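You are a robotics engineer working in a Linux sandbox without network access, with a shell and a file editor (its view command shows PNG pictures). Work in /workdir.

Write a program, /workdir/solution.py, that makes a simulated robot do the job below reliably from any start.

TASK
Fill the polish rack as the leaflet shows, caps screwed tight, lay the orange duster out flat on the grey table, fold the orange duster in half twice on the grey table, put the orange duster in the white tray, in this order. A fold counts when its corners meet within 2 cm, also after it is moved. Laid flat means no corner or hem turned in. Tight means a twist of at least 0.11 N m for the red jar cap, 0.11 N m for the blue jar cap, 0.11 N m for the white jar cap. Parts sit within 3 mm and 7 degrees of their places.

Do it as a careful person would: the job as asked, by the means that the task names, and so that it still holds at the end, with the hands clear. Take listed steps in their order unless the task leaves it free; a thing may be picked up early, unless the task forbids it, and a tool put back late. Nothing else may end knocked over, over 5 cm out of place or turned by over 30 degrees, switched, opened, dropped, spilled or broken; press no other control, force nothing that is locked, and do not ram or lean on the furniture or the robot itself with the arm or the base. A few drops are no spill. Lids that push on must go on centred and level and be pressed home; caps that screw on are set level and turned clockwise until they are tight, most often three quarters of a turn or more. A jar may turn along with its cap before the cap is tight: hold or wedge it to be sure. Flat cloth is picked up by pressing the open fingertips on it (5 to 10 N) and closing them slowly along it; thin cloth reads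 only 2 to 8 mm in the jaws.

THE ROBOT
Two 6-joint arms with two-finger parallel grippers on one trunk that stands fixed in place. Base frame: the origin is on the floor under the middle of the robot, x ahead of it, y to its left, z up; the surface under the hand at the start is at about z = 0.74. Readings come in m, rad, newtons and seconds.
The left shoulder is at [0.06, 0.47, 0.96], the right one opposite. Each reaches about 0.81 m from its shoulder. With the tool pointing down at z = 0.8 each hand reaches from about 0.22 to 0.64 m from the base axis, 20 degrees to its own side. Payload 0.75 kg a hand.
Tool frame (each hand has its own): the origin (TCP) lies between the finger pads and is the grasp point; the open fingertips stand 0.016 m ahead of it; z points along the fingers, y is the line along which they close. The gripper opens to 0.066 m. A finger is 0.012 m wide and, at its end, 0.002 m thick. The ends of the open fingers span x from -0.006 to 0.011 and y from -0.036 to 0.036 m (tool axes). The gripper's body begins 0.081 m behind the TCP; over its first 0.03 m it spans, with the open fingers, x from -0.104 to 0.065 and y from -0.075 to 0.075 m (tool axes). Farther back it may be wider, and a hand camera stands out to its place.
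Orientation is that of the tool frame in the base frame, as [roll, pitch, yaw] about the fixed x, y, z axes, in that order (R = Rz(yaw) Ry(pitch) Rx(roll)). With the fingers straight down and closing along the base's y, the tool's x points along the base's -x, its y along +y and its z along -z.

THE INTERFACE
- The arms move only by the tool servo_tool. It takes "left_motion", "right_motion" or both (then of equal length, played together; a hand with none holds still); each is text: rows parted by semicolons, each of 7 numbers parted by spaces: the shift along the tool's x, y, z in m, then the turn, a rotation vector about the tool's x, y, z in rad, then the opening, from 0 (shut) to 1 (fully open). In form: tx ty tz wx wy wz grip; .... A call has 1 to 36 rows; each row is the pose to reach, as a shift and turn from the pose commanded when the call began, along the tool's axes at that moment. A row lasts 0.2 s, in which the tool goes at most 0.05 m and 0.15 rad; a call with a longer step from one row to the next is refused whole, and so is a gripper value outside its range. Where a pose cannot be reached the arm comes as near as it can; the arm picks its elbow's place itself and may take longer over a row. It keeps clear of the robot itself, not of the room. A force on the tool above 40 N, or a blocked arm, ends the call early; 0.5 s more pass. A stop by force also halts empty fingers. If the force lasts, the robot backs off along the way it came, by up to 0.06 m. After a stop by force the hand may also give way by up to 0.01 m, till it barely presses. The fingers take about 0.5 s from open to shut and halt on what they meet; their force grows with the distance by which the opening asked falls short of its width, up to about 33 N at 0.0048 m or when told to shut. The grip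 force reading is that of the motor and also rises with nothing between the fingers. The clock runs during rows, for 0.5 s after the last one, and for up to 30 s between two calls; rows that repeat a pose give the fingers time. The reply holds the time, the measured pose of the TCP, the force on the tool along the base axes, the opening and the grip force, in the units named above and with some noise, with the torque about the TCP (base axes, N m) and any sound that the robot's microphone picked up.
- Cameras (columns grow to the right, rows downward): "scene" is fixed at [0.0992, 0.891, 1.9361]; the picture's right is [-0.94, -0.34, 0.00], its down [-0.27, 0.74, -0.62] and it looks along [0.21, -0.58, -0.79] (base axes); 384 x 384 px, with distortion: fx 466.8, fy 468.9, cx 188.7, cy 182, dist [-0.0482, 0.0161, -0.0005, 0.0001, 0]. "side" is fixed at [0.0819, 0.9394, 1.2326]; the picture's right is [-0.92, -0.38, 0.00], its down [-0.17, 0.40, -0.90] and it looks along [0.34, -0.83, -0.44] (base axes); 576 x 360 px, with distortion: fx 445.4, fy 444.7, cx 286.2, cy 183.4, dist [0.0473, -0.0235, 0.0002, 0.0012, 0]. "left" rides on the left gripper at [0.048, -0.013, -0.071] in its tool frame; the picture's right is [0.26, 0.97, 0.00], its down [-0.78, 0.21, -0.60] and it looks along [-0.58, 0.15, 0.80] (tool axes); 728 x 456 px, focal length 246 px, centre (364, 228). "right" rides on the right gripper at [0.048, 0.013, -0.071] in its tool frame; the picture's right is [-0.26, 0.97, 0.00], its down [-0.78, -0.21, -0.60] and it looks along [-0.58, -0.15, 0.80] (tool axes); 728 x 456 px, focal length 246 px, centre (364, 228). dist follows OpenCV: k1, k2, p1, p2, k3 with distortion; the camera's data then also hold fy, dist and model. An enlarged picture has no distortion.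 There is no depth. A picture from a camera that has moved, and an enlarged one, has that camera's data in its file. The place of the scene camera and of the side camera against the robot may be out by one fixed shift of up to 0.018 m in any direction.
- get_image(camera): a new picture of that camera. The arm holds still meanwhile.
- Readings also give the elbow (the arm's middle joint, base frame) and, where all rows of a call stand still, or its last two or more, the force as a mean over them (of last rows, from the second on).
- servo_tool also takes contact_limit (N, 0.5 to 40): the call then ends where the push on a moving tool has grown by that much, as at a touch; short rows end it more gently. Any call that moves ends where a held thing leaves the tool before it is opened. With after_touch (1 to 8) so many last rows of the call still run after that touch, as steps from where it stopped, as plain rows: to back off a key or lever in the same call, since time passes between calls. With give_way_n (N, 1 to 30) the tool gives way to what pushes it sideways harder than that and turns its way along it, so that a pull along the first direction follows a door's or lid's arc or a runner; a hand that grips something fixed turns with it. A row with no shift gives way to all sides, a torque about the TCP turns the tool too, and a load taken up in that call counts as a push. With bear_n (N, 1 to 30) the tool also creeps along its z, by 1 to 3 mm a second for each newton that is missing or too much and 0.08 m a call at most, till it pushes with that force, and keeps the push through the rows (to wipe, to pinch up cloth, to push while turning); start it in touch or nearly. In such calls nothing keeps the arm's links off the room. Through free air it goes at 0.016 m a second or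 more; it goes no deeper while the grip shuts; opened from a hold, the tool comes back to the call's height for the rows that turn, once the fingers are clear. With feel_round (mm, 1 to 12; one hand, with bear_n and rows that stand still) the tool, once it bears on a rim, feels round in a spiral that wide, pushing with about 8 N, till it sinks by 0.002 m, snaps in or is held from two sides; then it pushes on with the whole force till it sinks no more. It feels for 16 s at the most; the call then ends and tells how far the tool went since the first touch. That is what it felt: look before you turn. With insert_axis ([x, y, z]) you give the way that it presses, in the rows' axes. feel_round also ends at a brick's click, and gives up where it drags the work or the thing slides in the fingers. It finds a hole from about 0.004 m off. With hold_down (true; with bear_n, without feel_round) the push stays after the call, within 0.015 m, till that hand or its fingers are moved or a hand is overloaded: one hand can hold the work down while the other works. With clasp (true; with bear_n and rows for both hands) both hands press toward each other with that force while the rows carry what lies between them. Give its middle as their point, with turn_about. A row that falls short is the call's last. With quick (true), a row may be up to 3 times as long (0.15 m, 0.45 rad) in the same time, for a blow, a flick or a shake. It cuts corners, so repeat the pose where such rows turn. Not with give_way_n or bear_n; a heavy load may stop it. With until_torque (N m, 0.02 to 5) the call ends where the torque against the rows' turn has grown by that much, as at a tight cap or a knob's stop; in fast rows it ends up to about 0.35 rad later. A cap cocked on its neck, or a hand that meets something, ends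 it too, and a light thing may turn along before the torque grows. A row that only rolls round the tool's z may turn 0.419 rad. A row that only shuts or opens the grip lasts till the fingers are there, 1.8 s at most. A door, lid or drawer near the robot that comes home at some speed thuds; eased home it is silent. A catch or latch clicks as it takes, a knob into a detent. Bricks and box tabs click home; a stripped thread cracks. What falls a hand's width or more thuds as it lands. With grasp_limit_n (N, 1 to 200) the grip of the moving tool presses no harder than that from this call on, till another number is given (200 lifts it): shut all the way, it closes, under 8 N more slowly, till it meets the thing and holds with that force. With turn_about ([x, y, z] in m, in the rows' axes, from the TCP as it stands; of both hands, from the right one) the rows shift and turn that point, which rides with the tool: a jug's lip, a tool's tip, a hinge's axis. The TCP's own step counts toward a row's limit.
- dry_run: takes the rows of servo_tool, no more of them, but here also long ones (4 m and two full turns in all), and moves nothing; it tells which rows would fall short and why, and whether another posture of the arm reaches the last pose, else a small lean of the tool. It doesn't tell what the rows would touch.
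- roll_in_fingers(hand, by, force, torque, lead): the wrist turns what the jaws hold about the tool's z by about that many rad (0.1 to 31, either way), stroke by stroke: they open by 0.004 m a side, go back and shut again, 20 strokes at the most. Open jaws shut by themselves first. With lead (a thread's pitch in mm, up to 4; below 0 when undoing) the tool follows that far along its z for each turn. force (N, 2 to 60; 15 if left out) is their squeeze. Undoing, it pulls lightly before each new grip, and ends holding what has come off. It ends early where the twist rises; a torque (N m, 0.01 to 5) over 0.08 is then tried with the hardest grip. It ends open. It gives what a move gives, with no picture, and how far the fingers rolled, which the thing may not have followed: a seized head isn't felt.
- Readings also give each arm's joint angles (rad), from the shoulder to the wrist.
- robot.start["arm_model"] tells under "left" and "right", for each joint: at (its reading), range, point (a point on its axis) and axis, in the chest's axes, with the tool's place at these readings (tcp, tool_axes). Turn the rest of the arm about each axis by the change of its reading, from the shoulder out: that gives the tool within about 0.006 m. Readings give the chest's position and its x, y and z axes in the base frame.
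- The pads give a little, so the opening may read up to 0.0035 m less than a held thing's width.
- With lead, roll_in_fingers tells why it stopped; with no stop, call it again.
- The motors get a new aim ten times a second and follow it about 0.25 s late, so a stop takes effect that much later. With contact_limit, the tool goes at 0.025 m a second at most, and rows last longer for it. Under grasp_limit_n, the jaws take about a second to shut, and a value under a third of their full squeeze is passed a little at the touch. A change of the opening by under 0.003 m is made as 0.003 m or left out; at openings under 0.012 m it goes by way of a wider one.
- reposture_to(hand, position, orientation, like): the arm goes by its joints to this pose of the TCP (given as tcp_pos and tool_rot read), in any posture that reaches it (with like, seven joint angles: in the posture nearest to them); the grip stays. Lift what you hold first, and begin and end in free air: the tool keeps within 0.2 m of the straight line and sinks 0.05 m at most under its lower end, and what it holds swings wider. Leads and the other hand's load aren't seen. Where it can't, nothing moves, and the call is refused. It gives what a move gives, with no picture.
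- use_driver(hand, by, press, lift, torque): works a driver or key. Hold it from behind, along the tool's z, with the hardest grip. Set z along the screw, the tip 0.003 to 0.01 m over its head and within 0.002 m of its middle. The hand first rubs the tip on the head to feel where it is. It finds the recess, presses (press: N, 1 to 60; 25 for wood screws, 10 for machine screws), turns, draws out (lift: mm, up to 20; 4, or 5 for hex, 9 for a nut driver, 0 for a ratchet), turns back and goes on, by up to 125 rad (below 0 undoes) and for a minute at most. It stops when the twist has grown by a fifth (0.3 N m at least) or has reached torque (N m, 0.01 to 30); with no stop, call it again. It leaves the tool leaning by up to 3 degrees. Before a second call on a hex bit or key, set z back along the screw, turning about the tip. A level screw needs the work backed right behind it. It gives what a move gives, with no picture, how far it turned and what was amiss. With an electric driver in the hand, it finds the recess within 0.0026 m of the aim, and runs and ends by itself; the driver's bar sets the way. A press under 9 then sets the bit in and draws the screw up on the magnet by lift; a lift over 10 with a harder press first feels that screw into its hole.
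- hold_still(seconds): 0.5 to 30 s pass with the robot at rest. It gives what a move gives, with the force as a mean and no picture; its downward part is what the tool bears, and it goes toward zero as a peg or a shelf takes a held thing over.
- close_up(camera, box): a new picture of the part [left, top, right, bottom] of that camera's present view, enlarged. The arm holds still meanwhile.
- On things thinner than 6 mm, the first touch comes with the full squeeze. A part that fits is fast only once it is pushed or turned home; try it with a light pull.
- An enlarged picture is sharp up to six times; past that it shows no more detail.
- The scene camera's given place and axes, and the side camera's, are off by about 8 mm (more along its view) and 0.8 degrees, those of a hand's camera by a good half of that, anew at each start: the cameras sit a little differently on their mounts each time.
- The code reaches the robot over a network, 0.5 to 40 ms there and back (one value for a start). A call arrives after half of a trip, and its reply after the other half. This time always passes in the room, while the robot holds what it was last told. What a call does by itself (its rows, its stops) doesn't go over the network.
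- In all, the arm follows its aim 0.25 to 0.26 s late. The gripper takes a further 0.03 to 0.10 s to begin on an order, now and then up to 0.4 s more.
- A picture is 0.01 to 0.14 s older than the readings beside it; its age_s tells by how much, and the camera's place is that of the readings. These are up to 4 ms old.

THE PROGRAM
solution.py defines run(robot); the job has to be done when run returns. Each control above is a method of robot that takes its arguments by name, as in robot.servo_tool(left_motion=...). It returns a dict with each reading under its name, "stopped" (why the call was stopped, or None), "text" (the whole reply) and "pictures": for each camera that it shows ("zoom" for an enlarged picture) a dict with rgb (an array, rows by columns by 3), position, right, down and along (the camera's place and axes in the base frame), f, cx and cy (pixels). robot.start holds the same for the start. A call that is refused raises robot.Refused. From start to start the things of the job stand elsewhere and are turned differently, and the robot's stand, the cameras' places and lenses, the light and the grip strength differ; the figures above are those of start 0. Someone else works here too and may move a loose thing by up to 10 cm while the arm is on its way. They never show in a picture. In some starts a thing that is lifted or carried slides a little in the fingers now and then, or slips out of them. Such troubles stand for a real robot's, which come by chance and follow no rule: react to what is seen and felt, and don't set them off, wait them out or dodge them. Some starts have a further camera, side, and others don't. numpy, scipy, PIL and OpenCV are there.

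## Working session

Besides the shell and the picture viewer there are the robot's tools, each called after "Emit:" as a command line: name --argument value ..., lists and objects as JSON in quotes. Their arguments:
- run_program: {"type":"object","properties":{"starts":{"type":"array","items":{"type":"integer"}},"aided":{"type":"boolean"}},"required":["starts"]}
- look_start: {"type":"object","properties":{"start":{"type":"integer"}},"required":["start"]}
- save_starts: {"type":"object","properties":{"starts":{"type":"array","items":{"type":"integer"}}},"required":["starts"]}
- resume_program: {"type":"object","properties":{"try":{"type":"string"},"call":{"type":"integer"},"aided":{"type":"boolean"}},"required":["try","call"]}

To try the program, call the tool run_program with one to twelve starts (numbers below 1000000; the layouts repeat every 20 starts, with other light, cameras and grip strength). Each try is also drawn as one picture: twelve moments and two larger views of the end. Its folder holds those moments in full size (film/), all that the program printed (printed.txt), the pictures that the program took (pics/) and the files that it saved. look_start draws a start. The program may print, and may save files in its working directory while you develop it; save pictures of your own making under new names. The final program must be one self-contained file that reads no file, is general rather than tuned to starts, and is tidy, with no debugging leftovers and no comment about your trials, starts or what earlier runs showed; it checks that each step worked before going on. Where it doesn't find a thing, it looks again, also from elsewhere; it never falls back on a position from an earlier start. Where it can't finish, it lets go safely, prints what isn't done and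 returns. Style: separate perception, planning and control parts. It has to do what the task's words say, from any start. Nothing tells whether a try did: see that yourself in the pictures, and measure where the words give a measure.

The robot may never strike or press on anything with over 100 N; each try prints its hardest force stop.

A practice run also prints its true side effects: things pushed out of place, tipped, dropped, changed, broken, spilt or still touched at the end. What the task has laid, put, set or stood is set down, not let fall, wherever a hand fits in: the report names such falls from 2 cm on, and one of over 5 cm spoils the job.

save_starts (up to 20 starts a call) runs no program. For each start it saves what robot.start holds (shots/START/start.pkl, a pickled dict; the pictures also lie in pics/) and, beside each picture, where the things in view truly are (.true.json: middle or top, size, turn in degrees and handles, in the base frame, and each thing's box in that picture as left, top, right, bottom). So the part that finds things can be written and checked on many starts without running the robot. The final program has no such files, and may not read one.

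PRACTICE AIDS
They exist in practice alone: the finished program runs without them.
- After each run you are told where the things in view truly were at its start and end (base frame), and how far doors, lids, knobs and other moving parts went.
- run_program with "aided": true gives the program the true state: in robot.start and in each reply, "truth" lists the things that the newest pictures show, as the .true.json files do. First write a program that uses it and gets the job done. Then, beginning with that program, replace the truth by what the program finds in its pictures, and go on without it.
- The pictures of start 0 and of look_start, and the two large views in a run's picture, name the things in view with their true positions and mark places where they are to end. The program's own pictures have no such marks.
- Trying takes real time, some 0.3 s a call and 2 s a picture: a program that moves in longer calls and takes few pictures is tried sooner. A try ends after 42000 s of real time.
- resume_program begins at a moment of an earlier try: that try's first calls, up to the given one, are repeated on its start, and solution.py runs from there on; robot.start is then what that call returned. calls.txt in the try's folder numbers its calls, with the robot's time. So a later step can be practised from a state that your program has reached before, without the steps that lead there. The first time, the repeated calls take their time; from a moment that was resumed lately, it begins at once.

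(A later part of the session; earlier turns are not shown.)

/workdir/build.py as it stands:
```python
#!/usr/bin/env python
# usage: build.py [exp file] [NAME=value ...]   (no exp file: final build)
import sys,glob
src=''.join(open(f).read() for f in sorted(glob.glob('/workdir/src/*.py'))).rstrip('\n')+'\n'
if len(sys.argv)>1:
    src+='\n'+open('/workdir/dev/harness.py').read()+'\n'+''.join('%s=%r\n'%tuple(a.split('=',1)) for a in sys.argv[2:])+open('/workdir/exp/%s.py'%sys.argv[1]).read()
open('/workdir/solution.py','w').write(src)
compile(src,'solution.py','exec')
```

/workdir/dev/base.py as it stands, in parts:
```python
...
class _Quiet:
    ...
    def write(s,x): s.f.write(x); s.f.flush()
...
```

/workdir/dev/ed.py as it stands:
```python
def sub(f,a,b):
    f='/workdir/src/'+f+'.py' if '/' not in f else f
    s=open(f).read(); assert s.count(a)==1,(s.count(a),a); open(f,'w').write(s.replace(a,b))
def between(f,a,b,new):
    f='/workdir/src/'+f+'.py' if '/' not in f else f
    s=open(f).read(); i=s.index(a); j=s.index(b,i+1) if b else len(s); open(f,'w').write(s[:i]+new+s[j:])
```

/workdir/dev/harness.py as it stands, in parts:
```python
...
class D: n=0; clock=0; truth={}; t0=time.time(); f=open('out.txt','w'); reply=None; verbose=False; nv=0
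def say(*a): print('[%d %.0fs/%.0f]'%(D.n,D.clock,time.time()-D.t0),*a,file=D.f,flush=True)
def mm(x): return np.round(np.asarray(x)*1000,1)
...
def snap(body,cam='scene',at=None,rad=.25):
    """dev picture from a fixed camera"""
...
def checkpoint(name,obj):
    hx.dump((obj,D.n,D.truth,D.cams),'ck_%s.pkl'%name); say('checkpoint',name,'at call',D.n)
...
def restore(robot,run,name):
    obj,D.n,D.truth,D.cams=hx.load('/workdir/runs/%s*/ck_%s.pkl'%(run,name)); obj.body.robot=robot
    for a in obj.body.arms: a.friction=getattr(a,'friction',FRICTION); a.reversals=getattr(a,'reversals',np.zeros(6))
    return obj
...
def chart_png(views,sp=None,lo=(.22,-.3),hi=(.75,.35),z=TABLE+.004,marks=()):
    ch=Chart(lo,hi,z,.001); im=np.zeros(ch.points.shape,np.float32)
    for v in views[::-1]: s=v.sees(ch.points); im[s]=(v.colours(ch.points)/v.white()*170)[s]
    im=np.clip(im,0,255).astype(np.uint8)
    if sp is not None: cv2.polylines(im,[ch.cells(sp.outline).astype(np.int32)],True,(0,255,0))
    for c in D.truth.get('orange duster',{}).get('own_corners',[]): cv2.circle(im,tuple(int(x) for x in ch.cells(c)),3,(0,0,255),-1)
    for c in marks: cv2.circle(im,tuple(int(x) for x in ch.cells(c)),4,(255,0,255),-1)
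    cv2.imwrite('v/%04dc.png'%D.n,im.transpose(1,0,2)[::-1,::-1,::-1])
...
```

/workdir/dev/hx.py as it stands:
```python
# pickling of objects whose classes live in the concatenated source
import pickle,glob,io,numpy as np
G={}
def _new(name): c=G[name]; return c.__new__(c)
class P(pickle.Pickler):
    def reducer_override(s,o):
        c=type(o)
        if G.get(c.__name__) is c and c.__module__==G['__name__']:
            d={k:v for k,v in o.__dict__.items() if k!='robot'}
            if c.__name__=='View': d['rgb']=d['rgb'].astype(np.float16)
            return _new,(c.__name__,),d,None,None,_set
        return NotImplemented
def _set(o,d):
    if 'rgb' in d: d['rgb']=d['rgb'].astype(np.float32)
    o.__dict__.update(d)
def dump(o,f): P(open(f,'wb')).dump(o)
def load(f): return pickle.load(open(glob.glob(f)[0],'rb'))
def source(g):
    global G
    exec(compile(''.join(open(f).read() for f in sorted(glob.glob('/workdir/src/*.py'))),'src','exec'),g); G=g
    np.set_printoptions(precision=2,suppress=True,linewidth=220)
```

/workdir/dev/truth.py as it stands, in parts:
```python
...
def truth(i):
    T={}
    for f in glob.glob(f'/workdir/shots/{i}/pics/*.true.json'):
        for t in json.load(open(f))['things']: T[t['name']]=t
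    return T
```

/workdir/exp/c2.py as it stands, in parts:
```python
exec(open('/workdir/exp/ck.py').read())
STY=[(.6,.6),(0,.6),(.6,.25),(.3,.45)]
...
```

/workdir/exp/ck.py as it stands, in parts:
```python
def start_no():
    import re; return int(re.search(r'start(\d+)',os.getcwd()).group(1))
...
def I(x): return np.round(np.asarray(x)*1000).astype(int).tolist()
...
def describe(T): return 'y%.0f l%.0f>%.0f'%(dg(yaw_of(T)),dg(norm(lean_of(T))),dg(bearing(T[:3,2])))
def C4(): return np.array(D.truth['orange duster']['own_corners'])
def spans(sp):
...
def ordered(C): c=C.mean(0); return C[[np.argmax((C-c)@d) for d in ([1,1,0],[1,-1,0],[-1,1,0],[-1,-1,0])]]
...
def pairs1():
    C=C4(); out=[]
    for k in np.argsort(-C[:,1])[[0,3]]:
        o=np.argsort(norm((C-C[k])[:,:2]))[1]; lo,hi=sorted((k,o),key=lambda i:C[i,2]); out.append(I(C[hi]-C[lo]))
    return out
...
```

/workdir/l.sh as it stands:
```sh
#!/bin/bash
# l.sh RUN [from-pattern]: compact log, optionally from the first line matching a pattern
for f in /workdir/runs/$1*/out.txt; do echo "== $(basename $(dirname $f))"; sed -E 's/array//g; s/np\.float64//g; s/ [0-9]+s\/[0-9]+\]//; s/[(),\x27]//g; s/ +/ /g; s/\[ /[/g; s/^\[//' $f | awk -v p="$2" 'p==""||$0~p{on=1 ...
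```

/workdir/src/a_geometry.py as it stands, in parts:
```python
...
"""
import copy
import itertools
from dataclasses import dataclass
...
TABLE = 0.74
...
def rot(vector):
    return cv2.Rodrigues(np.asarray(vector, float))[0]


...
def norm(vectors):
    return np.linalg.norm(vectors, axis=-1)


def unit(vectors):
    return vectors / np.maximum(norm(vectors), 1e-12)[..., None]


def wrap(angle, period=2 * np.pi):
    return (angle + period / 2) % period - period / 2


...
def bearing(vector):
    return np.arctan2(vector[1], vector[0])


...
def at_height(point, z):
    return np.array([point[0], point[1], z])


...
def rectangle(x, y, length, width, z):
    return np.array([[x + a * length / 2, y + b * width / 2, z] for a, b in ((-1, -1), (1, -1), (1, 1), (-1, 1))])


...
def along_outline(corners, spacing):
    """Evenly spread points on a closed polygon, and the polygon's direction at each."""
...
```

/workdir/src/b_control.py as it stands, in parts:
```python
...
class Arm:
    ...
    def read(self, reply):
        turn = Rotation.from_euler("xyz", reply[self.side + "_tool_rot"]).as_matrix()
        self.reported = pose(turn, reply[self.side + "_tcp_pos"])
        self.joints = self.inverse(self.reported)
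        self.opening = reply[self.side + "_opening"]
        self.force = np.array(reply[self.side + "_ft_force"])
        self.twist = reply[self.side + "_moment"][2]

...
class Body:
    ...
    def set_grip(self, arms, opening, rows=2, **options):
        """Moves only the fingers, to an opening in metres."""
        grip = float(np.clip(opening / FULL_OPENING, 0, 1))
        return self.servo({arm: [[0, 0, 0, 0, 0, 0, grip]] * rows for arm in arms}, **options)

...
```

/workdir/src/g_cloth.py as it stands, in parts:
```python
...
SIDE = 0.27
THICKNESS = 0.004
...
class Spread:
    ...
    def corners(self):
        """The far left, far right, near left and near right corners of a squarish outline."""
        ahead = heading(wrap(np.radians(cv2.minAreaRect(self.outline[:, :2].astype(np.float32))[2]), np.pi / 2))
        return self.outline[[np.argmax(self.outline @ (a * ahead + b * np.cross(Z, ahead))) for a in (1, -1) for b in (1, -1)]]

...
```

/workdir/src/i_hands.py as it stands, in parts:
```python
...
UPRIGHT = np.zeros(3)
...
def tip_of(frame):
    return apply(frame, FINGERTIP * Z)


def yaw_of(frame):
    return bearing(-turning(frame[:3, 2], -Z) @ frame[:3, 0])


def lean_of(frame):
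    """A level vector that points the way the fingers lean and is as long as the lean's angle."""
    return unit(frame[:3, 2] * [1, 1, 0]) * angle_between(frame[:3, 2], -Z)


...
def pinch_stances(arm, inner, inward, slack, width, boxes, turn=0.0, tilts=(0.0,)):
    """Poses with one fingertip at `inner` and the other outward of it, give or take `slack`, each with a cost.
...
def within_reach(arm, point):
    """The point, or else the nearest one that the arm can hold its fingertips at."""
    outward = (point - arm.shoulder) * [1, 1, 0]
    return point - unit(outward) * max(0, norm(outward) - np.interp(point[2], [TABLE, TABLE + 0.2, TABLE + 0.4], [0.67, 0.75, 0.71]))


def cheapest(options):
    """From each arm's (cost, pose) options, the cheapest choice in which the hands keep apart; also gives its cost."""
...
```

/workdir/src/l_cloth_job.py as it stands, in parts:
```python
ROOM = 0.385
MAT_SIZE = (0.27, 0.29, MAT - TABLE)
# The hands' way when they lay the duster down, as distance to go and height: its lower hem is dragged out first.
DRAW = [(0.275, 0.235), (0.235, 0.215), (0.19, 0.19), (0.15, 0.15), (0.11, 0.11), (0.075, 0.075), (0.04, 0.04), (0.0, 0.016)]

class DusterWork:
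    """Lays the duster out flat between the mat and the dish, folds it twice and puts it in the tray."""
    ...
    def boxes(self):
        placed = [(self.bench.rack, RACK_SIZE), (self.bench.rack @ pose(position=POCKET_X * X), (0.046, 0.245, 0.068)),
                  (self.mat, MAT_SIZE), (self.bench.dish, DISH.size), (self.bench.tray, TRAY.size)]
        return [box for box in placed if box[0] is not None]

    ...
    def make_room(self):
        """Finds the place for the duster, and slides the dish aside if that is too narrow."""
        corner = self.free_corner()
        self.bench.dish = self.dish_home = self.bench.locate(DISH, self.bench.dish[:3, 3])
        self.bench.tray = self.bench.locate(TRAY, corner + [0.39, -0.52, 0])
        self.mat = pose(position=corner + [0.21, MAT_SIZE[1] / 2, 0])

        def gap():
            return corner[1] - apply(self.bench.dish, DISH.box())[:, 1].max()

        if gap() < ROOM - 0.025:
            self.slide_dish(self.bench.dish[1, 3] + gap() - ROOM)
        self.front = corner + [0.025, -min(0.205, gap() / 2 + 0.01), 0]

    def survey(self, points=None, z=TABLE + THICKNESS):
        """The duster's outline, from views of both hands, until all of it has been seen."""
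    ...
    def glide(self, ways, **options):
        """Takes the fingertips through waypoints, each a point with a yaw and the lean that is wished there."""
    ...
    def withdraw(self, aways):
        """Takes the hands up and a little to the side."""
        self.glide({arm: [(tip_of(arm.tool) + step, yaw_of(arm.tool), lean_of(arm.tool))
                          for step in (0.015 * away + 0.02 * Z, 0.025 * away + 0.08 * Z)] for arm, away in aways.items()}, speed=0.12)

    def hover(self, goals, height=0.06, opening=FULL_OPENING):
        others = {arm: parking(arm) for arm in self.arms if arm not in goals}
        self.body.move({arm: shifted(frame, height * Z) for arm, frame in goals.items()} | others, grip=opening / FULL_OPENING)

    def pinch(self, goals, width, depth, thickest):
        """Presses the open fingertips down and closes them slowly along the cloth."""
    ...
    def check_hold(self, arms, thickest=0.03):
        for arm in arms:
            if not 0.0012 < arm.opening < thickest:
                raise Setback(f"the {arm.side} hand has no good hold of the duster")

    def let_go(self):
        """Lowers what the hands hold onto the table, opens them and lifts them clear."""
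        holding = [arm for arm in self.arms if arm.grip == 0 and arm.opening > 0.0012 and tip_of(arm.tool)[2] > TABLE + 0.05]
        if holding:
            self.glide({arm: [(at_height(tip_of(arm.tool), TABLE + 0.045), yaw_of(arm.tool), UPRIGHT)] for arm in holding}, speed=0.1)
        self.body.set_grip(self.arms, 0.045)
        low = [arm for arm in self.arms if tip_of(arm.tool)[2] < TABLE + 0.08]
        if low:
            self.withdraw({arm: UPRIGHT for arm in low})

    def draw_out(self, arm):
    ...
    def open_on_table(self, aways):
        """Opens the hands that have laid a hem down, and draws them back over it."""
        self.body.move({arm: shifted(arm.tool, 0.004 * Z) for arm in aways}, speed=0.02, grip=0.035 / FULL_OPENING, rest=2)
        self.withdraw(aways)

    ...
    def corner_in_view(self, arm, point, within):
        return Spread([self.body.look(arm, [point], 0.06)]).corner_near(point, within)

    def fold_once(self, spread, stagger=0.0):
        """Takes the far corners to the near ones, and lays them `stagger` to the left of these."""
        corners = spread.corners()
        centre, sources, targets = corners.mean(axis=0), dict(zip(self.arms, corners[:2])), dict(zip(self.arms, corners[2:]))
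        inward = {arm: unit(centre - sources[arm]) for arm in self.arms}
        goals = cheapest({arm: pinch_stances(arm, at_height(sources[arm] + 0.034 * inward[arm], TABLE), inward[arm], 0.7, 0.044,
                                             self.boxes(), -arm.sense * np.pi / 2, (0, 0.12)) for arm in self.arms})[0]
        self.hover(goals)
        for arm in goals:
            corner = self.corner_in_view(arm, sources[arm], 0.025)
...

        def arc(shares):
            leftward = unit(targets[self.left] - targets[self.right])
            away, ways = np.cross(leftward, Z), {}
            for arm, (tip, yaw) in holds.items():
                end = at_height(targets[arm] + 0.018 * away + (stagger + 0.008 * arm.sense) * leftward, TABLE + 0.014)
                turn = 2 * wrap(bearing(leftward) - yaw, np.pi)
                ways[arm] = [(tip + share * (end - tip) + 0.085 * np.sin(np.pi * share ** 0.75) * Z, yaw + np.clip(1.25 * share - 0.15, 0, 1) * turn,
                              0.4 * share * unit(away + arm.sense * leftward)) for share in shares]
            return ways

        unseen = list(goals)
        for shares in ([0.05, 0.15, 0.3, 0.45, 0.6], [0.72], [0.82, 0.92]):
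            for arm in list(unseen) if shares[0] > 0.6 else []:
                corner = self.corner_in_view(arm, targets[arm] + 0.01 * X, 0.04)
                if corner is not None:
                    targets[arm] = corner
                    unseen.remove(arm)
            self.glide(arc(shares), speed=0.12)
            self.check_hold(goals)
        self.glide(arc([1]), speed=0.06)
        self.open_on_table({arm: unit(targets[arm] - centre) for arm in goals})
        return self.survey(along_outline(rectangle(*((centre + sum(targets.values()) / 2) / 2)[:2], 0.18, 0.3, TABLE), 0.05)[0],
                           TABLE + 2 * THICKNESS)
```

```bash
cd /workdir && for n in 431 432 433 434 435; do grep -h "front" runs/047_start$n/out.txt | head -1; done; grep -n "def zoom_box" -A14 src/c_views.py; grep -n "class View" -A60 src/c_views.py | grep -n "def " ; grep -n "def vantage" -A22 src/h_plan.py; grep -n "def parking" -A5 src/h_plan.py; grep -n "def clearance" -A8 src/h_plan.py; cat dev/sh.py
```

```text
[88 171s/161] front [315.8 -48.  740. ]
[93 182s/169] front [ 260.6 -110.4  740. ]
[84 165s/160] front [325.1 -50.2 740. ]
[77 142s/134] front [274.  -74.9 740. ]
[75 142s/134] front [268.5 -97.1 740. ]
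17:def zoom_box(camera, points, margin):
18-    """The part of a hand camera's view that holds the points, with a margin round them."""
19-    local = apply(inv(camera), np.atleast_2d(points))
20-    depth = np.maximum(local[:, 2:], 0.02)
21-    where, spread = FOCAL * local[:, :2] / depth, FOCAL * margin * norm(local)[:, None] / depth ** 2
22-    low, high = (where - spread).min(axis=0), (where + spread).max(axis=0)
23-    half = np.clip(np.max((high - low) / PICTURE), 1 / 6, 1) * PICTURE / 2
24-    middle = np.clip((PICTURE + low + high) / 2, half, PICTURE - half)
25-    return [int(round(value)) for value in (*(middle - half), *(middle + half))]
26-
27-
28-def pixels(image, where):
29-    """Interpolates an image at an array of (column, row) places."""
30-    flat = (where.reshape(-1, 2) - 0.5).astype(np.float32)
31-    count = len(flat)
4:73-    def __init__(self, picture, arm):
11:80-    def locate(self, arm):
17:86-    def eye(self):
20:89-    def project(self, points, camera=None):
23:92-    def on_plane(self, where, z):
28:97-    def hide(self, points):
32:101-    def sees(self, points, margin=0.0):
37:106-    def colours(self, points):
40:109-    def white(self):
49:118-    def tints(self, points):
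54:123-    def edges_near(self, points, directions, span):
32:def vantage(arm, points, side=None):
33-    """A pose from which the camera sees the points, from near by and steeply above, or from the given side."""
34-    centre, in_sight, options = np.mean(points, axis=0), sight_test(arm), []
35-    home = arm.bearing_to(centre)
36-    for lean, swing, roll, distance in itertools.product(np.arange(-0.3, 0.8, 0.12), (-0.8, 0, 0.8),
37-                                                         np.linspace(-1.6, 1.6, 9), (0.17, 0.22, 0.28, 0.35, 0.42)):
38-        frame = looking_at(arm, centre, downward(home + roll, lean, home + swing), distance)
39-        if frame[2, 3] > TABLE + 0.11 and frame[0, 3] > 0.2 and arm.reaches(frame):
40-            rays = unit(apply(frame, arm.mount[:3, 3]) - points)
41-            steepness = rays[:, 2] if side is None else np.maximum(rays @ unit(Z + 0.6 * side), 0)
42-            options.append((np.mean(in_sight(frame, points) * steepness ** 1.5) - 0.4 * distance - 0.02 * abs(roll), frame))
43-    if not options:
44-        raise Setback(f"the {arm.side} hand cannot get a view of {np.round(centre, 2)}")
45-    return max(options, key=lambda option: option[0])[1]
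46-
47-
48-def calibration_poses(arm, pattern, frame, count):
49-    """Poses that see the pattern and differ as much as possible in every joint."""
50-    centre, in_sight, options = frame[:3, 3], sight_test(arm), []
51-    marks = apply(frame, pattern.shape.edges(Z)[0][::12])
52-    steepest = 0.45 if norm(centre - arm.shoulder) < 0.7 else 0.8
53-    low, high = ([0.22, -0.55], [centre[0], 0.15]) if pattern is RACK else ([centre[0] - 0.08, -0.1], [centre[0] + 0.15, 0.15])
54-    draws = np.random.default_rng(0).uniform([*low, 0.14, -1.7, 0, -np.pi], [*high, 0.42, 1.7, steepest, np.pi], (12000, 6))
8:def parking(arm):
9-    """Where a hand waits, high up and to its own side."""
10-    place = arm.shoulder + [0.22, -0.06 * arm.sense, 0.1]
11-    return pose(downward(arm.bearing_to(place)), place)
12-
13-
# sh.py RUN cols height [from] [to] [kinds]: montage of v/*.png (+ views if 'v' in kinds)
import sys,glob,os; sys.path.insert(0,'/workdir/dev')
import hx; hx.source(globals())
run,cols,H=sys.argv[1],int(sys.argv[2]),int(sys.argv[3]); a=int(sys.argv[4]) if len(sys.argv)>4 else 0; b=int(sys.argv[5]) if len(sys.argv)>5 else 1e9; kinds=sys.argv[6] if len(sys.argv)>6 else 'pc'
ims=[]
for f in sorted(glob.glob('/workdir/runs/%s*/v/*'%run)):
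    n=os.path.basename(f); k='v' if n.endswith('pkl') else 's' if n.endswith('spr') else 'p' if n[4]=='.' else n[4]
    if not a<=int(n[:4])<=b or k not in kinds: continue
    im=hx.load(f).rgb[...,::-1].astype(np.uint8) if k=='v' else cv2.imread(f)
    im=cv2.resize(im,None,fx=H/im.shape[0],fy=H/im.shape[0],interpolation=cv2.INTER_AREA)[:H].copy()
    cv2.putText(im,f.split('/')[3].split('start')[1]+':'+n[:-4].lstrip('0'),(2,12),0,.45,(0,255,255)); ims.append(im)
rows=[np.hstack(ims[i:i+cols]) for i in range(0,len(ims),cols)]; W=max(r.shape[1] for r in rows)
cv2.imwrite('/workdir/view/m.png',np.vstack([np.pad(r,((0,0),(0,W-r.shape[1]),(0,0))) for r in rows])); print(len(ims),W,H*len(rows))
```

```bash
cd /workdir && cat > /tmp/e.py <<'E'
exec(open('dev/ed.py').read())
f='src/l_cloth_job.py'
s=open(f).read(); i=s.index("        def arc(shares):")
s=s[:i]+'''        def arc(shares):
            leftward = unit(targets[self.left] - targets[self.right])
            away, ways = np.cross(leftward, Z), {}
            for arm, (tip, yaw) in holds.items():
                end = at_height(targets[arm] + SHORT * away + 0.008 * arm.sense * leftward, TABLE + END_Z)
                turn = 2 * wrap(bearing(leftward) - yaw, np.pi)
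                ways[arm] = [(tip + share * (end - tip) + 0.085 * np.sin(np.pi * share ** 0.75) * Z, yaw + np.clip(1.25 * share - 0.15, 0, 1) * turn,
                              END_LEAN * min(1, 1.15 * share) * unit(away + END_IN * arm.sense * leftward)) for share in shares]
            return ways

        before, seen = dict(targets), {}
        for shares in ([0.05, 0.15, 0.3, 0.45, 0.6], [0.72], [0.82, 0.92]):
            for arm in set(goals) - set(seen) if shares[0] > 0.6 else []:
                corner = self.corner_in_view(arm, before[arm] + PINCH_DRAG, 0.025)
                if corner is not None:
                    seen[arm] = corner - before[arm]
            if len(seen) == 2 and norm(seen[self.left] - seen[self.right]) > 0.014:
                del seen[max(seen, key=lambda arm: norm(seen[arm] - PINCH_DRAG))]
            targets = {arm: before[arm] + seen.get(arm, next(iter(seen.values()), PINCH_DRAG)) for arm in goals}
            D.seen=seen
            self.glide(arc(shares), speed=0.12)
            self.check_hold(goals)
        self.glide(arc([1]), speed=0.06)
        self.open_on_table({arm: unit(targets[arm] - centre) for arm in goals})
        return self.survey(along_outline(rectangle(*((centre + sum(targets.values()) / 2) / 2)[:2], 0.18, 0.3, TABLE), 0.05)[0],
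                           TABLE + 2 * THICKNESS)
'''
s=s.replace('''def fold_once(self, spread, stagger=0.0):
        """Takes the far corners to the near ones, and lays them `stagger` to the left of these."""''','''def fold_once(self, spread):
        """Takes the far corners to the near ones."""''')
s=s.replace("ROOM = 0.385\n","ROOM = 0.385\nPINCH_DRAG = 0.012 * X\nSHORT, END_Z, END_LEAN, END_IN = 0.026, 0.016, 0.75, 1.0\n")
s=s.replace('''        self.front = corner + [0.025, -min(0.205, gap() / 2 + 0.01), 0]
''','''        y = corner[1] - min(0.205, gap() / 2 + 0.01)
        farthest = min(arm.shoulder[0] + np.sqrt(0.67 ** 2 - (abs(y - arm.shoulder[1]) - SIDE / 2) ** 2) for arm in self.arms)
        self.front = np.array([max(corner[0] + 0.03, min(0.33, farthest - SIDE)), y, TABLE])
''')
s=s.replace('''        if holding:
            self.glide({arm: [(at_height(tip_of(arm.tool), TABLE + 0.045), yaw_of(arm.tool), UPRIGHT)] for arm in holding}, speed=0.1)
        self.body.set_grip(self.arms, 0.045)
        low = [arm for arm in self.arms if tip_of(arm.tool)[2] < TABLE + 0.08]
        if low:
            self.withdraw({arm: UPRIGHT for arm in low})
''','''        with contextlib.suppress(Setback):
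            if holding:
                self.glide({arm: [(within_reach(arm, at_height(tip_of(arm.tool), TABLE + 0.045)), yaw_of(arm.tool), lean_of(arm.tool))]
                            for arm in holding}, speed=0.1)
        self.body.set_grip(self.arms, 0.045)
        for arm in self.arms:
            with contextlib.suppress(Setback):
                if tip_of(arm.tool)[2] < TABLE + 0.08:
                    self.withdraw({arm: -0.5 * arm.sense * Y})
''')
open(f,'w').write(s)
sub('src/a_geometry.py','import copy\n','import contextlib\nimport copy\n')
E
python /tmp/e.py
cat > exp/f2.py <<'E'
exec(open('/workdir/exp/ck.py').read())
DusterWork.check_hold=_ch
_oot=DusterWork.open_on_table
def _o(w,aw):
    say('end',[(describe(a.tool),I(tip_of(a.tool)),float(mm(a.opening))) for a in aw])
    if getattr(D,'pics',0): snap(w.body,'side',np.mean([tip_of(a.tool) for a in aw],0),.2)
    _oot(w,aw)
DusterWork.open_on_table=_o
def label():
    C=C4(); o=np.argsort(-C[:,1]); L=sorted(o[:2],key=lambda i:C[i,2]); R=sorted(o[2:],key=lambda i:C[i,2]); D.lay=[R[1],R[0],L[0],L[1]]
def offs(tag,out):
    C=C4()[D.lay]; t=D.truth['orange duster']; d=C-C[0]
    say('OFFS',tag,'out',I(d@out)[1:],'near',I(d@np.cross(out,Z))[1:],'z',I(C[:,2]-.743),'max',I(norm(C[:,None]-C).max()),'top',t['top_z'])
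def fold1(w):
    c0=ordered(C4()); w.sp=w.fold_once(w.sp); label(); w.lay=D.lay; c=C4()
    say('drag seen',{a.side[0]:I(v[:2]) for a,v in D.seen.items()},'true',I(c[D.lay[2]]-c0[2])[:2],I(c[D.lay[1]]-c0[3])[:2])
def ridge(w,sp,e=0,width=.06,along=.06,depth=.002,lean=.7,pics=1,H=.15):
    FL,FR,NL,NR=sp.corners(); way=unit(NL-NR); away=np.cross(way,Z)
    p=at_height((NL+NR)/2+along*away+e*way,TABLE); opts=[]
    for arm in w.arms:
        try: G,c=cheapest({arm:pinch_stances(arm,p+width/2*way,way,0,width,w.boxes())}); opts.append((c+.2*(arm is w.right),arm,G))
        except Setback: pass
    _,arm,G=min(opts,key=lambda o:o[0]); w.hover(G); say(arm.side,describe(G[arm]))
    w.pinch(G,width,depth,.03); yaw=yaw_of(arm.tool); p=at_height(tip_of(arm.tool),TABLE); say('open',mm(arm.opening))
    if pics: snap(w.body,'side',p+.02*Z,.17)
    w.glide({arm:[(p+z*Z,yaw,lean_of(arm.tool)) for z in(.06,H)]},speed=.1,rest=2); w.check_hold([arm])
    if pics: snap(w.body,'side',p+.07*Z,.17)
    if arm is w.right: p=p-.06*way; w.glide({arm:[(p+H*Z,yaw,lean_of(arm.tool))]},speed=.08)
    w.glide({arm:[(p+d*way+z*Z,yaw,-l*lean*way) for d,z,l in((.005,.12,.1),(.03,.09,.4),(.06,.06,.7),(.09,.035,1),(.105,.022,1))]},speed=.08)
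    w.open_on_table({arm:way}); sp=w.survey(along_outline(rectangle(*(p+.055*way)[:2],.17,.17,TABLE),.04)[0],TABLE+.012); offs('fold2',-way)
    if pics: snap(w.body,'side',p+.05*way+.02*Z,.17)
    return sp
def take(w,sp,tilt,width,inner,along=.045,depth=.004,pics=1):
    arm=w.right; FL,FR,NL,NR=sp.corners(); away=unit(FR-NR); inward=np.cross(Z,away)
    P=sp.outline; q=NR+along*away; P=P[(np.abs((P-q)@away)<.006)&(norm(P-q)<.03)]; q=P.mean(0)
    G=cheapest({arm:pinch_stances(arm,at_height(q+(inner+width/2*(1-np.cos(tilt)))*inward,TABLE+.01),inward,0,width,w.boxes(),0,(tilt,))})[0]; w.hover(G); say(describe(G[arm]))
    w.pinch(G,width,depth,.03); yaw=yaw_of(arm.tool); p=at_height(tip_of(arm.tool),TABLE); o=arm.opening
    if pics: snap(w.body,'side',p+.05*inward+.02*Z,.17)
    w.glide({arm:[(p+d*inward+z*Z,yaw,l*inward) for d,z,l in((.005,.04,tilt),(.03,.1,tilt),(.07,.17,.2))]},speed=.1); say('open',mm([o,arm.opening])); w.check_hold([arm])
    if pics: snap(w.body,'side',p+.05*inward+.1*Z,.17)
    return p,inward,yaw
def put(w,p,inward,yaw,lean,pics=1,tag='put'):
    arm=w.right
    w.glide({arm:[(p+.1*inward+.19*Z,yaw,.2*inward)]})
    w.glide({arm:[(p+d*inward+z*Z,yaw,l*inward) for d,z,l in((.095,.13,.2),(.06,.09,.35),(.025,.05,lean),(0,.02,lean))]},speed=.08)
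    w.open_on_table({arm:-inward}); sp=w.survey(along_outline(rectangle(*(p+.055*inward)[:2],.17,.17,TABLE),.04)[0],p[2]+.012); offs(tag,-inward)
    if pics: snap(w.body,'side',p+.05*inward+.02*Z,.17)
    return sp
E
cat > exp/c4.py <<'E'
exec(open('/workdir/exp/f2.py').read())
def main(robot):
    w=restore(robot,'047_start%d'%start_no(),'flat'); D.pics=1
    fold1(w); checkpoint('f1',w)
    w.sp=ridge(w,w.sp); checkpoint('f2',w)
E
./build.py c4
```

```text
(no output)
```

Emit:
resume_program --try "047_start433" --call 205 --aided true

```text
start 433: the program ran to its end; ended at 556 s after 8 calls; force stops 0; side effects: duster is still touched; picture: runs/048_start433/film.png
truly, at the start (base frame, m): coarse compound jar middle [0.485, 0.348, 0.773], turned -90.0 degrees; fine compound jar middle [0.485, 0.286, 0.773], turned -90.0 degrees; finish compound jar middle [0.475, 0.443, 0.773], turned -74.0 degrees; rough sanding block middle [0.45, 0.193, 0.774], turned -90.0 degrees; smooth sanding block middle [0.45, 0.239, 0.774], turned -90.0 degrees; red jar cap middle [0.415, 0.286, 0.753], turned 90.0 degrees; blue jar cap middle [0.382, 0.419, 0.753], turned -94.0 degrees; white jar cap middle [0.415, 0.348, 0.753], turned 90.0 degrees; orange duster middle [0.42, -0.316, 0.764], its own corners [[0.431, -0.296, 0.747], [0.5, -0.368, 0.75], [0.465, -0.275, 0.789], [0.316, -0.217, 0.782]], 32% lying open; grey table top [0.648, -0.005, 0.74], turned -90.0 degrees; linen tray top [0.7, -0.362, 0.744], turned -95.0 degrees; blue dish middle [0.448, -0.319, 0.755], turned -83.0 degrees; hard rubber board middle [0.51, 0.305, 0.743], turned -90.0 degrees; beech polish rack middle [0.58, 0.305, 0.759], turned -90.0 degrees
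truly, at the end (base frame, m): coarse compound jar middle [0.485, 0.348, 0.773], turned -90.0 degrees; fine compound jar middle [0.485, 0.286, 0.773], turned -90.0 degrees; finish compound jar middle [0.475, 0.443, 0.773], turned -74.0 degrees; rough sanding block middle [0.45, 0.193, 0.774], turned -90.0 degrees; smooth sanding block middle [0.45, 0.239, 0.774], turned -90.0 degrees; red jar cap middle [0.415, 0.286, 0.753], turned 90.0 degrees; blue jar cap middle [0.382, 0.419, 0.753], turned -94.0 degrees; white jar cap middle [0.415, 0.348, 0.753], turned 90.0 degrees; orange duster middle [0.453, -0.035, 0.753], its own corners [[0.314, 0.085, 0.743], [0.362, -0.186, 0.753], [0.527, -0.162, 0.763], [0.51, 0.063, 0.815]], 71% lying open; grey table top [0.648, -0.005, 0.74], turned -90.0 degrees; linen tray top [0.7, -0.362, 0.744], turned -95.0 degrees; blue dish middle [0.45, -0.366, 0.755], turned -84.0 degrees; hard rubber board middle [0.51, 0.305, 0.743], turned -90.0 degrees; beech polish rack middle [0.58, 0.305, 0.759], turned -90.0 degrees; white tray middle [0.7, -0.362, 0.752], turned -95.0 degrees; polish leaflet middle [0.877, 0.005, 0.873], turned -90.0 degrees
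```

Emit:
resume_program --try "047_start431" --call 150 --aided true

```text
start 431: the program ran to its end; ended at 456 s after 40 calls; force stops 0; side effects: wash tub was pushed out of place; picture: runs/049_start431/film.png
truly, at the start (base frame, m): coarse compound jar middle [0.485, 0.348, 0.773], turned -90.0 degrees; fine compound jar middle [0.485, 0.286, 0.773], turned -90.0 degrees; finish compound jar middle [0.356, 0.437, 0.77], turned 83.0 degrees; rough sanding block middle [0.45, 0.193, 0.774], turned -90.0 degrees; smooth sanding block middle [0.45, 0.239, 0.774], turned -90.0 degrees; red jar cap middle [0.415, 0.286, 0.753], turned 90.0 degrees; blue jar cap middle [0.415, 0.41, 0.753], turned 90.0 degrees; white jar cap middle [0.415, 0.348, 0.753], turned 90.0 degrees; orange duster middle [0.405, -0.29, 0.764], its own corners [[0.418, -0.272, 0.747], [0.478, -0.351, 0.75], [0.454, -0.255, 0.789], [0.313, -0.179, 0.782]], 32% lying open; grey table top [0.648, -0.005, 0.74], turned -90.0 degrees; linen tray top [0.695, -0.361, 0.744], turned -99.0 degrees; blue dish middle [0.432, -0.297, 0.755], turned -90.0 degrees; hard rubber board middle [0.51, 0.305, 0.743], turned -90.0 degrees; beech polish rack middle [0.58, 0.305, 0.759], turned -90.0 degrees; white tray middle [0.695, -0.361, 0.752], turned -99.0 degrees
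truly, at the end (base frame, m): coarse compound jar middle [0.485, 0.348, 0.773], turned -90.0 degrees; fine compound jar middle [0.485, 0.286, 0.773], turned -90.0 degrees; finish compound jar middle [0.356, 0.437, 0.77], turned 83.0 degrees; rough sanding block middle [0.45, 0.193, 0.774], turned -90.0 degrees; smooth sanding block middle [0.45, 0.239, 0.774], turned -90.0 degrees; red jar cap middle [0.415, 0.286, 0.753], turned 90.0 degrees; blue jar cap middle [0.415, 0.41, 0.753], turned 90.0 degrees; white jar cap middle [0.415, 0.348, 0.753], turned 90.0 degrees; orange duster middle [0.387, 0.005, 0.761], its own corners [[0.318, 0.027, 0.743], [0.379, 0.07, 0.743], [0.301, 0.0, 0.751], [0.298, -0.01, 0.743]], 25% lying open; grey table top [0.648, -0.005, 0.74], turned -90.0 degrees; linen tray top [0.695, -0.361, 0.744], turned -99.0 degrees; hard rubber board middle [0.51, 0.305, 0.743], turned -90.0 degrees; beech polish rack middle [0.58, 0.305, 0.759], turned -90.0 degrees; blue dish middle [0.431, -0.355, 0.755], turned -91.0 degrees
```

Emit:
resume_program --try "047_start435" --call 126 --aided true

```text
start 435: the program ran to its end; ended at 378 s after 47 calls; force stops 0; side effects: none; picture: runs/050_start435/film.png
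truly, at the start (base frame, m): coarse compound jar middle [0.435, 0.298, 0.773], turned -90.0 degrees; fine compound jar middle [0.435, 0.236, 0.773], turned -90.0 degrees; finish compound jar middle [0.362, 0.421, 0.77], turned -20.0 degrees; rough sanding block middle [0.4, 0.143, 0.774], turned -90.0 degrees; smooth sanding block middle [0.4, 0.189, 0.774], turned -90.0 degrees; red jar cap middle [0.365, 0.236, 0.753], turned 90.0 degrees; blue jar cap middle [0.317, 0.35, 0.751], turned -76.0 degrees; white jar cap middle [0.365, 0.298, 0.753], turned 90.0 degrees; orange duster middle [0.369, -0.401, 0.764], its own corners [[0.383, -0.384, 0.747], [0.437, -0.467, 0.75], [0.42, -0.37, 0.789], [0.285, -0.284, 0.782]], 31% lying open; grey table top [0.598, -0.055, 0.74], turned -90.0 degrees; linen tray top [0.653, -0.422, 0.744], turned -98.0 degrees; hard rubber board middle [0.46, 0.255, 0.743], turned -90.0 degrees; beech polish rack middle [0.53, 0.255, 0.759], turned -90.0 degrees; blue dish middle [0.396, -0.41, 0.755], turned -94.0 degrees
truly, at the end (base frame, m): coarse compound jar middle [0.435, 0.298, 0.773], turned -90.0 degrees; fine compound jar middle [0.435, 0.236, 0.773], turned -90.0 degrees; finish compound jar middle [0.362, 0.421, 0.77], turned -20.0 degrees; rough sanding block middle [0.4, 0.143, 0.774], turned -90.0 degrees; smooth sanding block middle [0.4, 0.189, 0.774], turned -90.0 degrees; red jar cap middle [0.365, 0.236, 0.753], turned 90.0 degrees; blue jar cap middle [0.317, 0.35, 0.751], turned -76.0 degrees; white jar cap middle [0.365, 0.298, 0.753], turned 90.0 degrees; orange duster middle [0.344, -0.045, 0.756], its own corners [[0.254, -0.072, 0.743], [0.291, -0.004, 0.743], [0.25, -0.044, 0.761], [0.256, -0.078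, 0.747]], 26% lying open; grey table top [0.598, -0.055, 0.74], turned -90.0 degrees; linen tray top [0.653, -0.422, 0.744], turned -98.0 degrees; blue dish middle [0.404, -0.412, 0.755], turned -97.0 degrees; hard rubber board middle [0.46, 0.255, 0.743], turned -90.0 degrees; beech polish rack middle [0.53, 0.255, 0.759], turned -90.0 degrees
```

```bash
cd /workdir && ls runs | tail -3; for r in 048 049 050; do ./l.sh $r | cut -c1-200; done
```

```text
048_start433
049_start431
050_start435
== 048_start433
213 call servo_tool {} stopped in row 17 right hand: the held thing left the tool; the commanded pose is now the measured one []
213 fold_once Setback the right hand has no good hold of the duster
213 EXC Setbackthe right hand has no good hold of the duster [main 2101 fold1 15 fold_once 2015 glide 1826 check_hold 1855]
== 049_start431
165 end [y-139 l31>-28 [353 74 756] 2.7 y131 l18>32 [332 -178 756] 3.5]
173 survey v2 a0.52 [132 133 276 266] at [1 0] z [18 10 0 5] 0.53
173 fold_once FOLD1 top-bottom LR [[17 -6 18] [13 -1 5]]
173 drag seen {r: [15 -4] l: [9 0]} true [8 3] [10 -2]
173 checkpoint f1 at call 173
174 left y-6 l17>-6
178 open 9.7
182 end [y-6 l42>-96 [393 40 770] 9.0]
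189 survey v2 a0.25 [135 124 132 121] at [12 87] z [0 0 0 0] 0.25
189 OFFS fold2 out [10 -29 -77] near [2 -14 -71] z [8 0 0 0] max 114 top 0.789
190 checkpoint f2 at call 190
== 050_start435
143 end [y-139 l25>-77 [306 16 762] 3.4 y132 l32>72 [297 -215 765] 3.1]
156 survey v2 a0.50 [132 129 271 261] at [-9 21] z [1 -2 1 -2] 0.51
156 fold_once FOLD1 top-bottom LR [[7 -11 18] [-8 11 19]]
156 drag seen {l: [6 1]} true [26 19] [-29 27]
156 checkpoint f1 at call 156
157 left y-18 l23>-18
161 open 9.3
165 end [y-19 l41>-108 [356 -9 768] 9.0]
172 survey v2 a0.26 [133 137 119 124] at [21 94] z [0 4 18 4] 0.26
172 OFFS fold2 out [30 25 -51] near [-16 -13 -26] z [18 4 0 0] max 82 top 0.784
173 checkpoint f2 at call 173
```

```bash
cd /workdir && python dev/sh.py '0[45][90]_start43[15]' 4 260 0 999 p && ls runs | tail -3
```

```text
10 1672 780
048_start433
049_start431
050_start435
```

View /workdir/view/m.png

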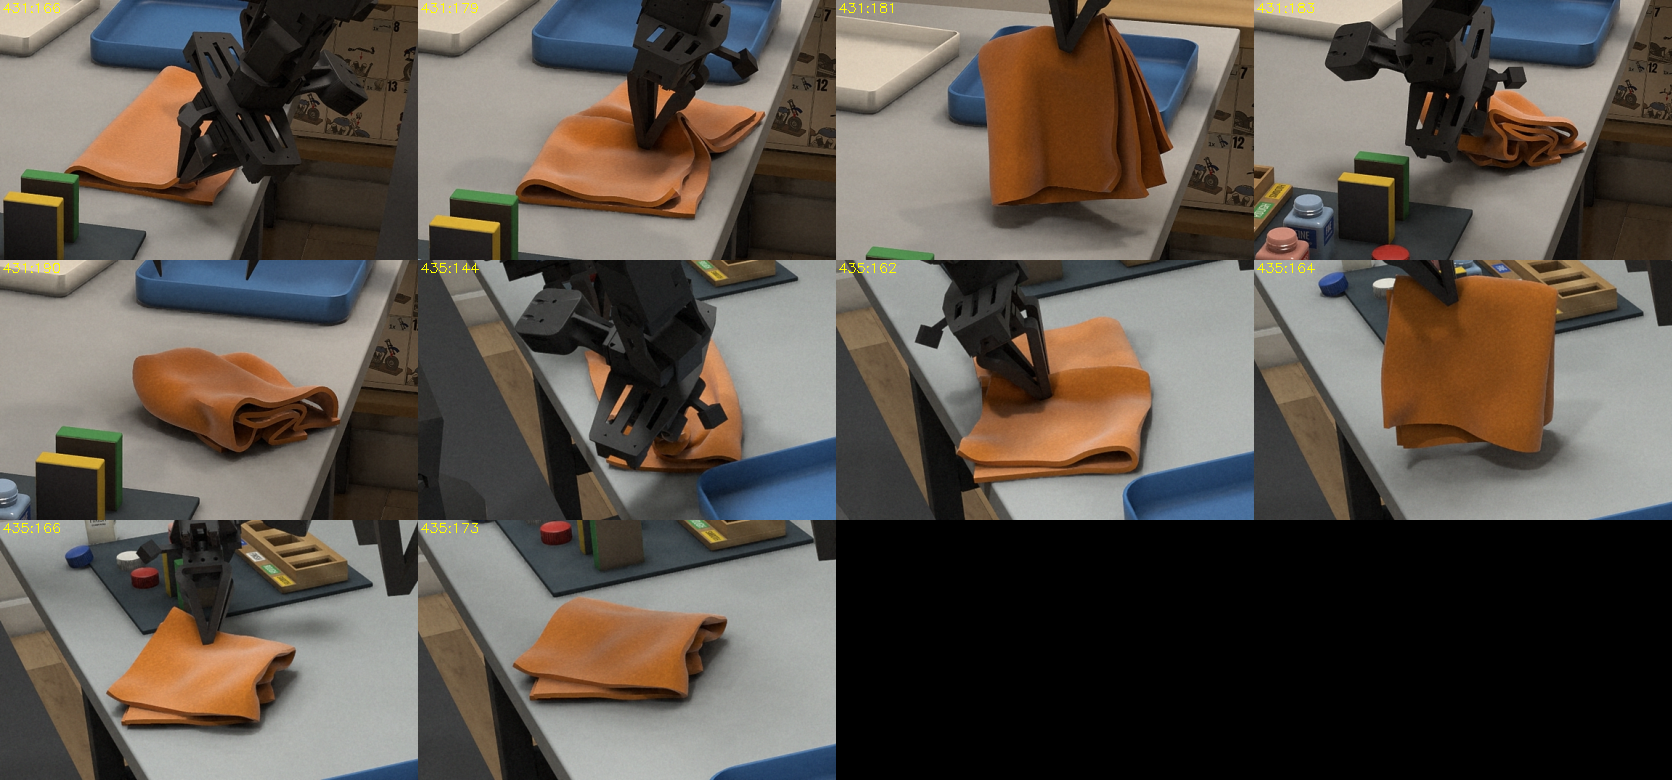

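```bash
cd /workdir
cat > exp/f3.py <<'E'
exec(open('/workdir/exp/f2.py').read())
LAY=[(.20,.15,.3),(.16,.128,.45),(.11,.10,.6),(.07,.075,.8),(.035,.047,1),(0,.02,1)]
def lay(w,arms,end,way,turn,lean,pics,lay=None,dz=0):
    tips={a:tip_of(a.tool) for a in arms}; mid=sum(tips.values())/len(tips); yaws={a:yaw_of(a.tool) for a in arms}
    def wp(a,c,l): return (within_reach(a,c+rot(turn*Z)@((tips[a]-mid)*[1,1,0])),yaws[a]+turn,-l*lean*way)
    lay=lay or LAY
    w.glide({a:[(at_height(tips[a],TABLE+z),yaws[a],lean_of(a.tool)) for z in(.06,.15)] for a in arms},speed=.1); w.check_hold(arms)
    w.glide({a:[wp(a,end-lay[0][0]*way+(lay[0][1]+.01)*Z,lay[0][2])] for a in arms},speed=.12,rest=2)
    if pics: snap(w.body,'side',end-lay[0][0]*way+.07*Z,.2)
    w.glide({a:[wp(a,end-d*way+(z+dz)*Z,l) for d,z,l in lay] for a in arms},speed=.1)
    w.open_on_table({a:way for a in arms})
def ridge1(w,sp,e=0,width=.05,depth=.004,half=.1,lean=.7,pics=1):
    FL,FR,NL,NR=sp.corners(); l,r=(FL+NL)/2,(FR+NR)/2; left=unit(l-r); away=np.cross(left,Z); c=at_height((l+r)/2+e*away,TABLE); turn=wrap(-bearing(away))
    G=cheapest({a:pinch_stances(a,c-a.sense*half*left+width/2*away,away,0,width,w.boxes(),turn) for a in w.arms})[0]; w.hover(G); say([describe(g) for g in G.values()])
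    w.pinch(G,width,depth,.012); say('open',mm([a.opening for a in G]),'miss',[I((tip_of(a.tool)-c)@away) for a in G])
    end=np.array([max(.315,w.mat[0,3]-.18),w.mat[1,3]-.145-.17,TABLE])
    lay(w,list(G),end,-X,turn,lean,pics,dz=-.004)
    sp=w.survey(along_outline(rectangle(end[0]+.06,end[1],.18,.3,TABLE),.05)[0],TABLE+.008); label(); w.lay=D.lay; say('FOLD1',pairs1())
    if pics: snap(w.body,'side',end+.06*X,.2)
    return sp
def ridge2(w,sp,e=0,width=.06,along=0,depth=.002,lean=.7,pics=1,**k):
    FL,FR,NL,NR=sp.corners(); way=unit(FL+NL-FR-NR); away=np.cross(way,Z); arm=w.left
    p=at_height((FL+FR)/2-(.065-along)*away+e*way,TABLE)
    G=cheapest({arm:pinch_stances(arm,p+width/2*way,way,0,width,w.boxes())})[0]; w.hover(G); say(describe(G[arm]))
    w.pinch(G,width,depth,.03); say('open',mm(arm.opening),'miss',I((tip_of(arm.tool)-p)@way))
    end=np.array([p[0],w.mat[1,3]-.145-.05,TABLE]); lay(w,[arm],end,Y,wrap(np.pi/2-bearing(way)),lean,pics,**k)
    sp=w.survey(along_outline(rectangle(end[0],end[1]-.055,.17,.17,TABLE),.04)[0],TABLE+.012); offs('fold2',-Y)
    if pics: snap(w.body,'side',end-.05*Y+.02*Z,.17)
    return sp
def _sv2(sp,w,*a,**k):
    chart_png(D.views,sp,(w.front[0]-.07,w.front[1]-.22),(w.front[0]+.37,w.front[1]+.22))
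E
cat > exp/c5.py <<'E'
exec(open('/workdir/exp/f3.py').read())
def main(robot):
    w=restore(robot,'047_start%d'%start_no(),'flat')
    w.sp=ridge1(w,w.sp); checkpoint('f1',w)
    w.sp=ridge2(w,w.sp); checkpoint('f2',w)
E
./build.py c5
```

```text
(no output)
```

Emit:
resume_program --try "047_start431" --call 150 --aided true

```text
start 431: the program ran to its end; ended at 401 s after 8 calls; force stops 0; side effects: wash tub was pushed out of place; duster is still touched; picture: runs/051_start431/film.png
truly, at the start (base frame, m): coarse compound jar middle [0.485, 0.348, 0.773], turned -90.0 degrees; fine compound jar middle [0.485, 0.286, 0.773], turned -90.0 degrees; finish compound jar middle [0.356, 0.437, 0.77], turned 83.0 degrees; rough sanding block middle [0.45, 0.193, 0.774], turned -90.0 degrees; smooth sanding block middle [0.45, 0.239, 0.774], turned -90.0 degrees; red jar cap middle [0.415, 0.286, 0.753], turned 90.0 degrees; blue jar cap middle [0.415, 0.41, 0.753], turned 90.0 degrees; white jar cap middle [0.415, 0.348, 0.753], turned 90.0 degrees; orange duster middle [0.405, -0.29, 0.764], its own corners [[0.418, -0.272, 0.747], [0.478, -0.351, 0.75], [0.454, -0.255, 0.789], [0.313, -0.179, 0.782]], 32% lying open; grey table top [0.648, -0.005, 0.74], turned -90.0 degrees; linen tray top [0.695, -0.361, 0.744], turned -99.0 degrees; blue dish middle [0.432, -0.297, 0.755], turned -90.0 degrees; hard rubber board middle [0.51, 0.305, 0.743], turned -90.0 degrees; beech polish rack middle [0.58, 0.305, 0.759], turned -90.0 degrees; white tray middle [0.695, -0.361, 0.752], turned -99.0 degrees
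truly, at the end (base frame, m): coarse compound jar middle [0.485, 0.348, 0.773], turned -90.0 degrees; fine compound jar middle [0.485, 0.286, 0.773], turned -90.0 degrees; finish compound jar middle [0.356, 0.437, 0.77], turned 83.0 degrees; rough sanding block middle [0.45, 0.193, 0.774], turned -90.0 degrees; smooth sanding block middle [0.45, 0.239, 0.774], turned -90.0 degrees; red jar cap middle [0.415, 0.286, 0.753], turned 90.0 degrees; blue jar cap middle [0.415, 0.41, 0.753], turned 90.0 degrees; white jar cap middle [0.415, 0.348, 0.753], turned 90.0 degrees; orange duster middle [0.529, -0.013, 0.843], its own corners [[0.515, 0.116, 0.784], [0.573, 0.117, 0.798], [0.544, -0.148, 0.782], [0.503, -0.142, 0.78]], 15% lying open; grey table top [0.648, -0.005, 0.74], turned -90.0 degrees; linen tray top [0.695, -0.361, 0.744], turned -99.0 degrees; beech polish rack middle [0.58, 0.305, 0.759], turned -90.0 degrees; hard rubber board middle [0.51, 0.305, 0.743], turned -90.0 degrees; blue dish middle [0.431, -0.355, 0.755], turned -91.0 degrees; white tray middle [0.695, -0.361, 0.752], turned -99.0 degrees; polish leaflet middle [0.875, -0.005, 0.873], turned -90.0 degrees
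```

Emit:
resume_program --try "047_start435" --call 126 --aided true

```text
start 435: the program ran to its end; ended at 290 s after 8 calls; force stops 0; side effects: duster is still touched; picture: runs/052_start435/film.png
truly, at the start (base frame, m): coarse compound jar middle [0.435, 0.298, 0.773], turned -90.0 degrees; fine compound jar middle [0.435, 0.236, 0.773], turned -90.0 degrees; finish compound jar middle [0.362, 0.421, 0.77], turned -20.0 degrees; rough sanding block middle [0.4, 0.143, 0.774], turned -90.0 degrees; smooth sanding block middle [0.4, 0.189, 0.774], turned -90.0 degrees; red jar cap middle [0.365, 0.236, 0.753], turned 90.0 degrees; blue jar cap middle [0.317, 0.35, 0.751], turned -76.0 degrees; white jar cap middle [0.365, 0.298, 0.753], turned 90.0 degrees; orange duster middle [0.369, -0.401, 0.764], its own corners [[0.383, -0.384, 0.747], [0.437, -0.467, 0.75], [0.42, -0.37, 0.789], [0.285, -0.284, 0.782]], 31% lying open; grey table top [0.598, -0.055, 0.74], turned -90.0 degrees; linen tray top [0.653, -0.422, 0.744], turned -98.0 degrees; hard rubber board middle [0.46, 0.255, 0.743], turned -90.0 degrees; beech polish rack middle [0.53, 0.255, 0.759], turned -90.0 degrees; blue dish middle [0.396, -0.41, 0.755], turned -94.0 degrees
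truly, at the end (base frame, m): coarse compound jar middle [0.435, 0.298, 0.773], turned -90.0 degrees; fine compound jar middle [0.435, 0.236, 0.773], turned -90.0 degrees; finish compound jar middle [0.362, 0.421, 0.77], turned -20.0 degrees; rough sanding block middle [0.4, 0.143, 0.774], turned -90.0 degrees; smooth sanding block middle [0.4, 0.189, 0.774], turned -90.0 degrees; red jar cap middle [0.365, 0.236, 0.753], turned 90.0 degrees; blue jar cap middle [0.317, 0.35, 0.751], turned -76.0 degrees; white jar cap middle [0.365, 0.298, 0.753], turned 90.0 degrees; orange duster middle [0.519, -0.057, 0.837], its own corners [[0.517, 0.085, 0.789], [0.528, 0.063, 0.772], [0.54, -0.192, 0.777], [0.511, -0.187, 0.772]], 12% lying open; grey table top [0.598, -0.055, 0.74], turned -90.0 degrees; linen tray top [0.653, -0.422, 0.744], turned -98.0 degrees; beech polish rack middle [0.53, 0.255, 0.759], turned -90.0 degrees; hard rubber board middle [0.46, 0.255, 0.743], turned -90.0 degrees; polish leaflet middle [0.825, -0.055, 0.873], turned -90.0 degrees; blue dish middle [0.396, -0.41, 0.755], turned -94.0 degrees; white tray middle [0.653, -0.422, 0.752], turned -98.0 degrees
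```

```bash
cd /workdir; for r in 051 052; do ./l.sh $r | cut -c1-200; done; python dev/sh.py '05[12]' 4 240 0 999 p
```

```text
== 051_start431
151 [y-96 l6>-96 y84 l23>84]
155 open [3.9 4.3] miss [3 6]
158 EXC Setback"the hands would be in each others way" [main 2101 ridge1 17 lay 10 glide 1818 cheapest 1349]
== 052_start435
127 [y-93 l6>-93 y87 l23>87]
131 open [7.7 4. ] miss [3 8]
134 EXC Setback"the hands would be in each others way" [main 2101 ridge1 17 lay 10 glide 1818 cheapest 1349]
2 772 240
```

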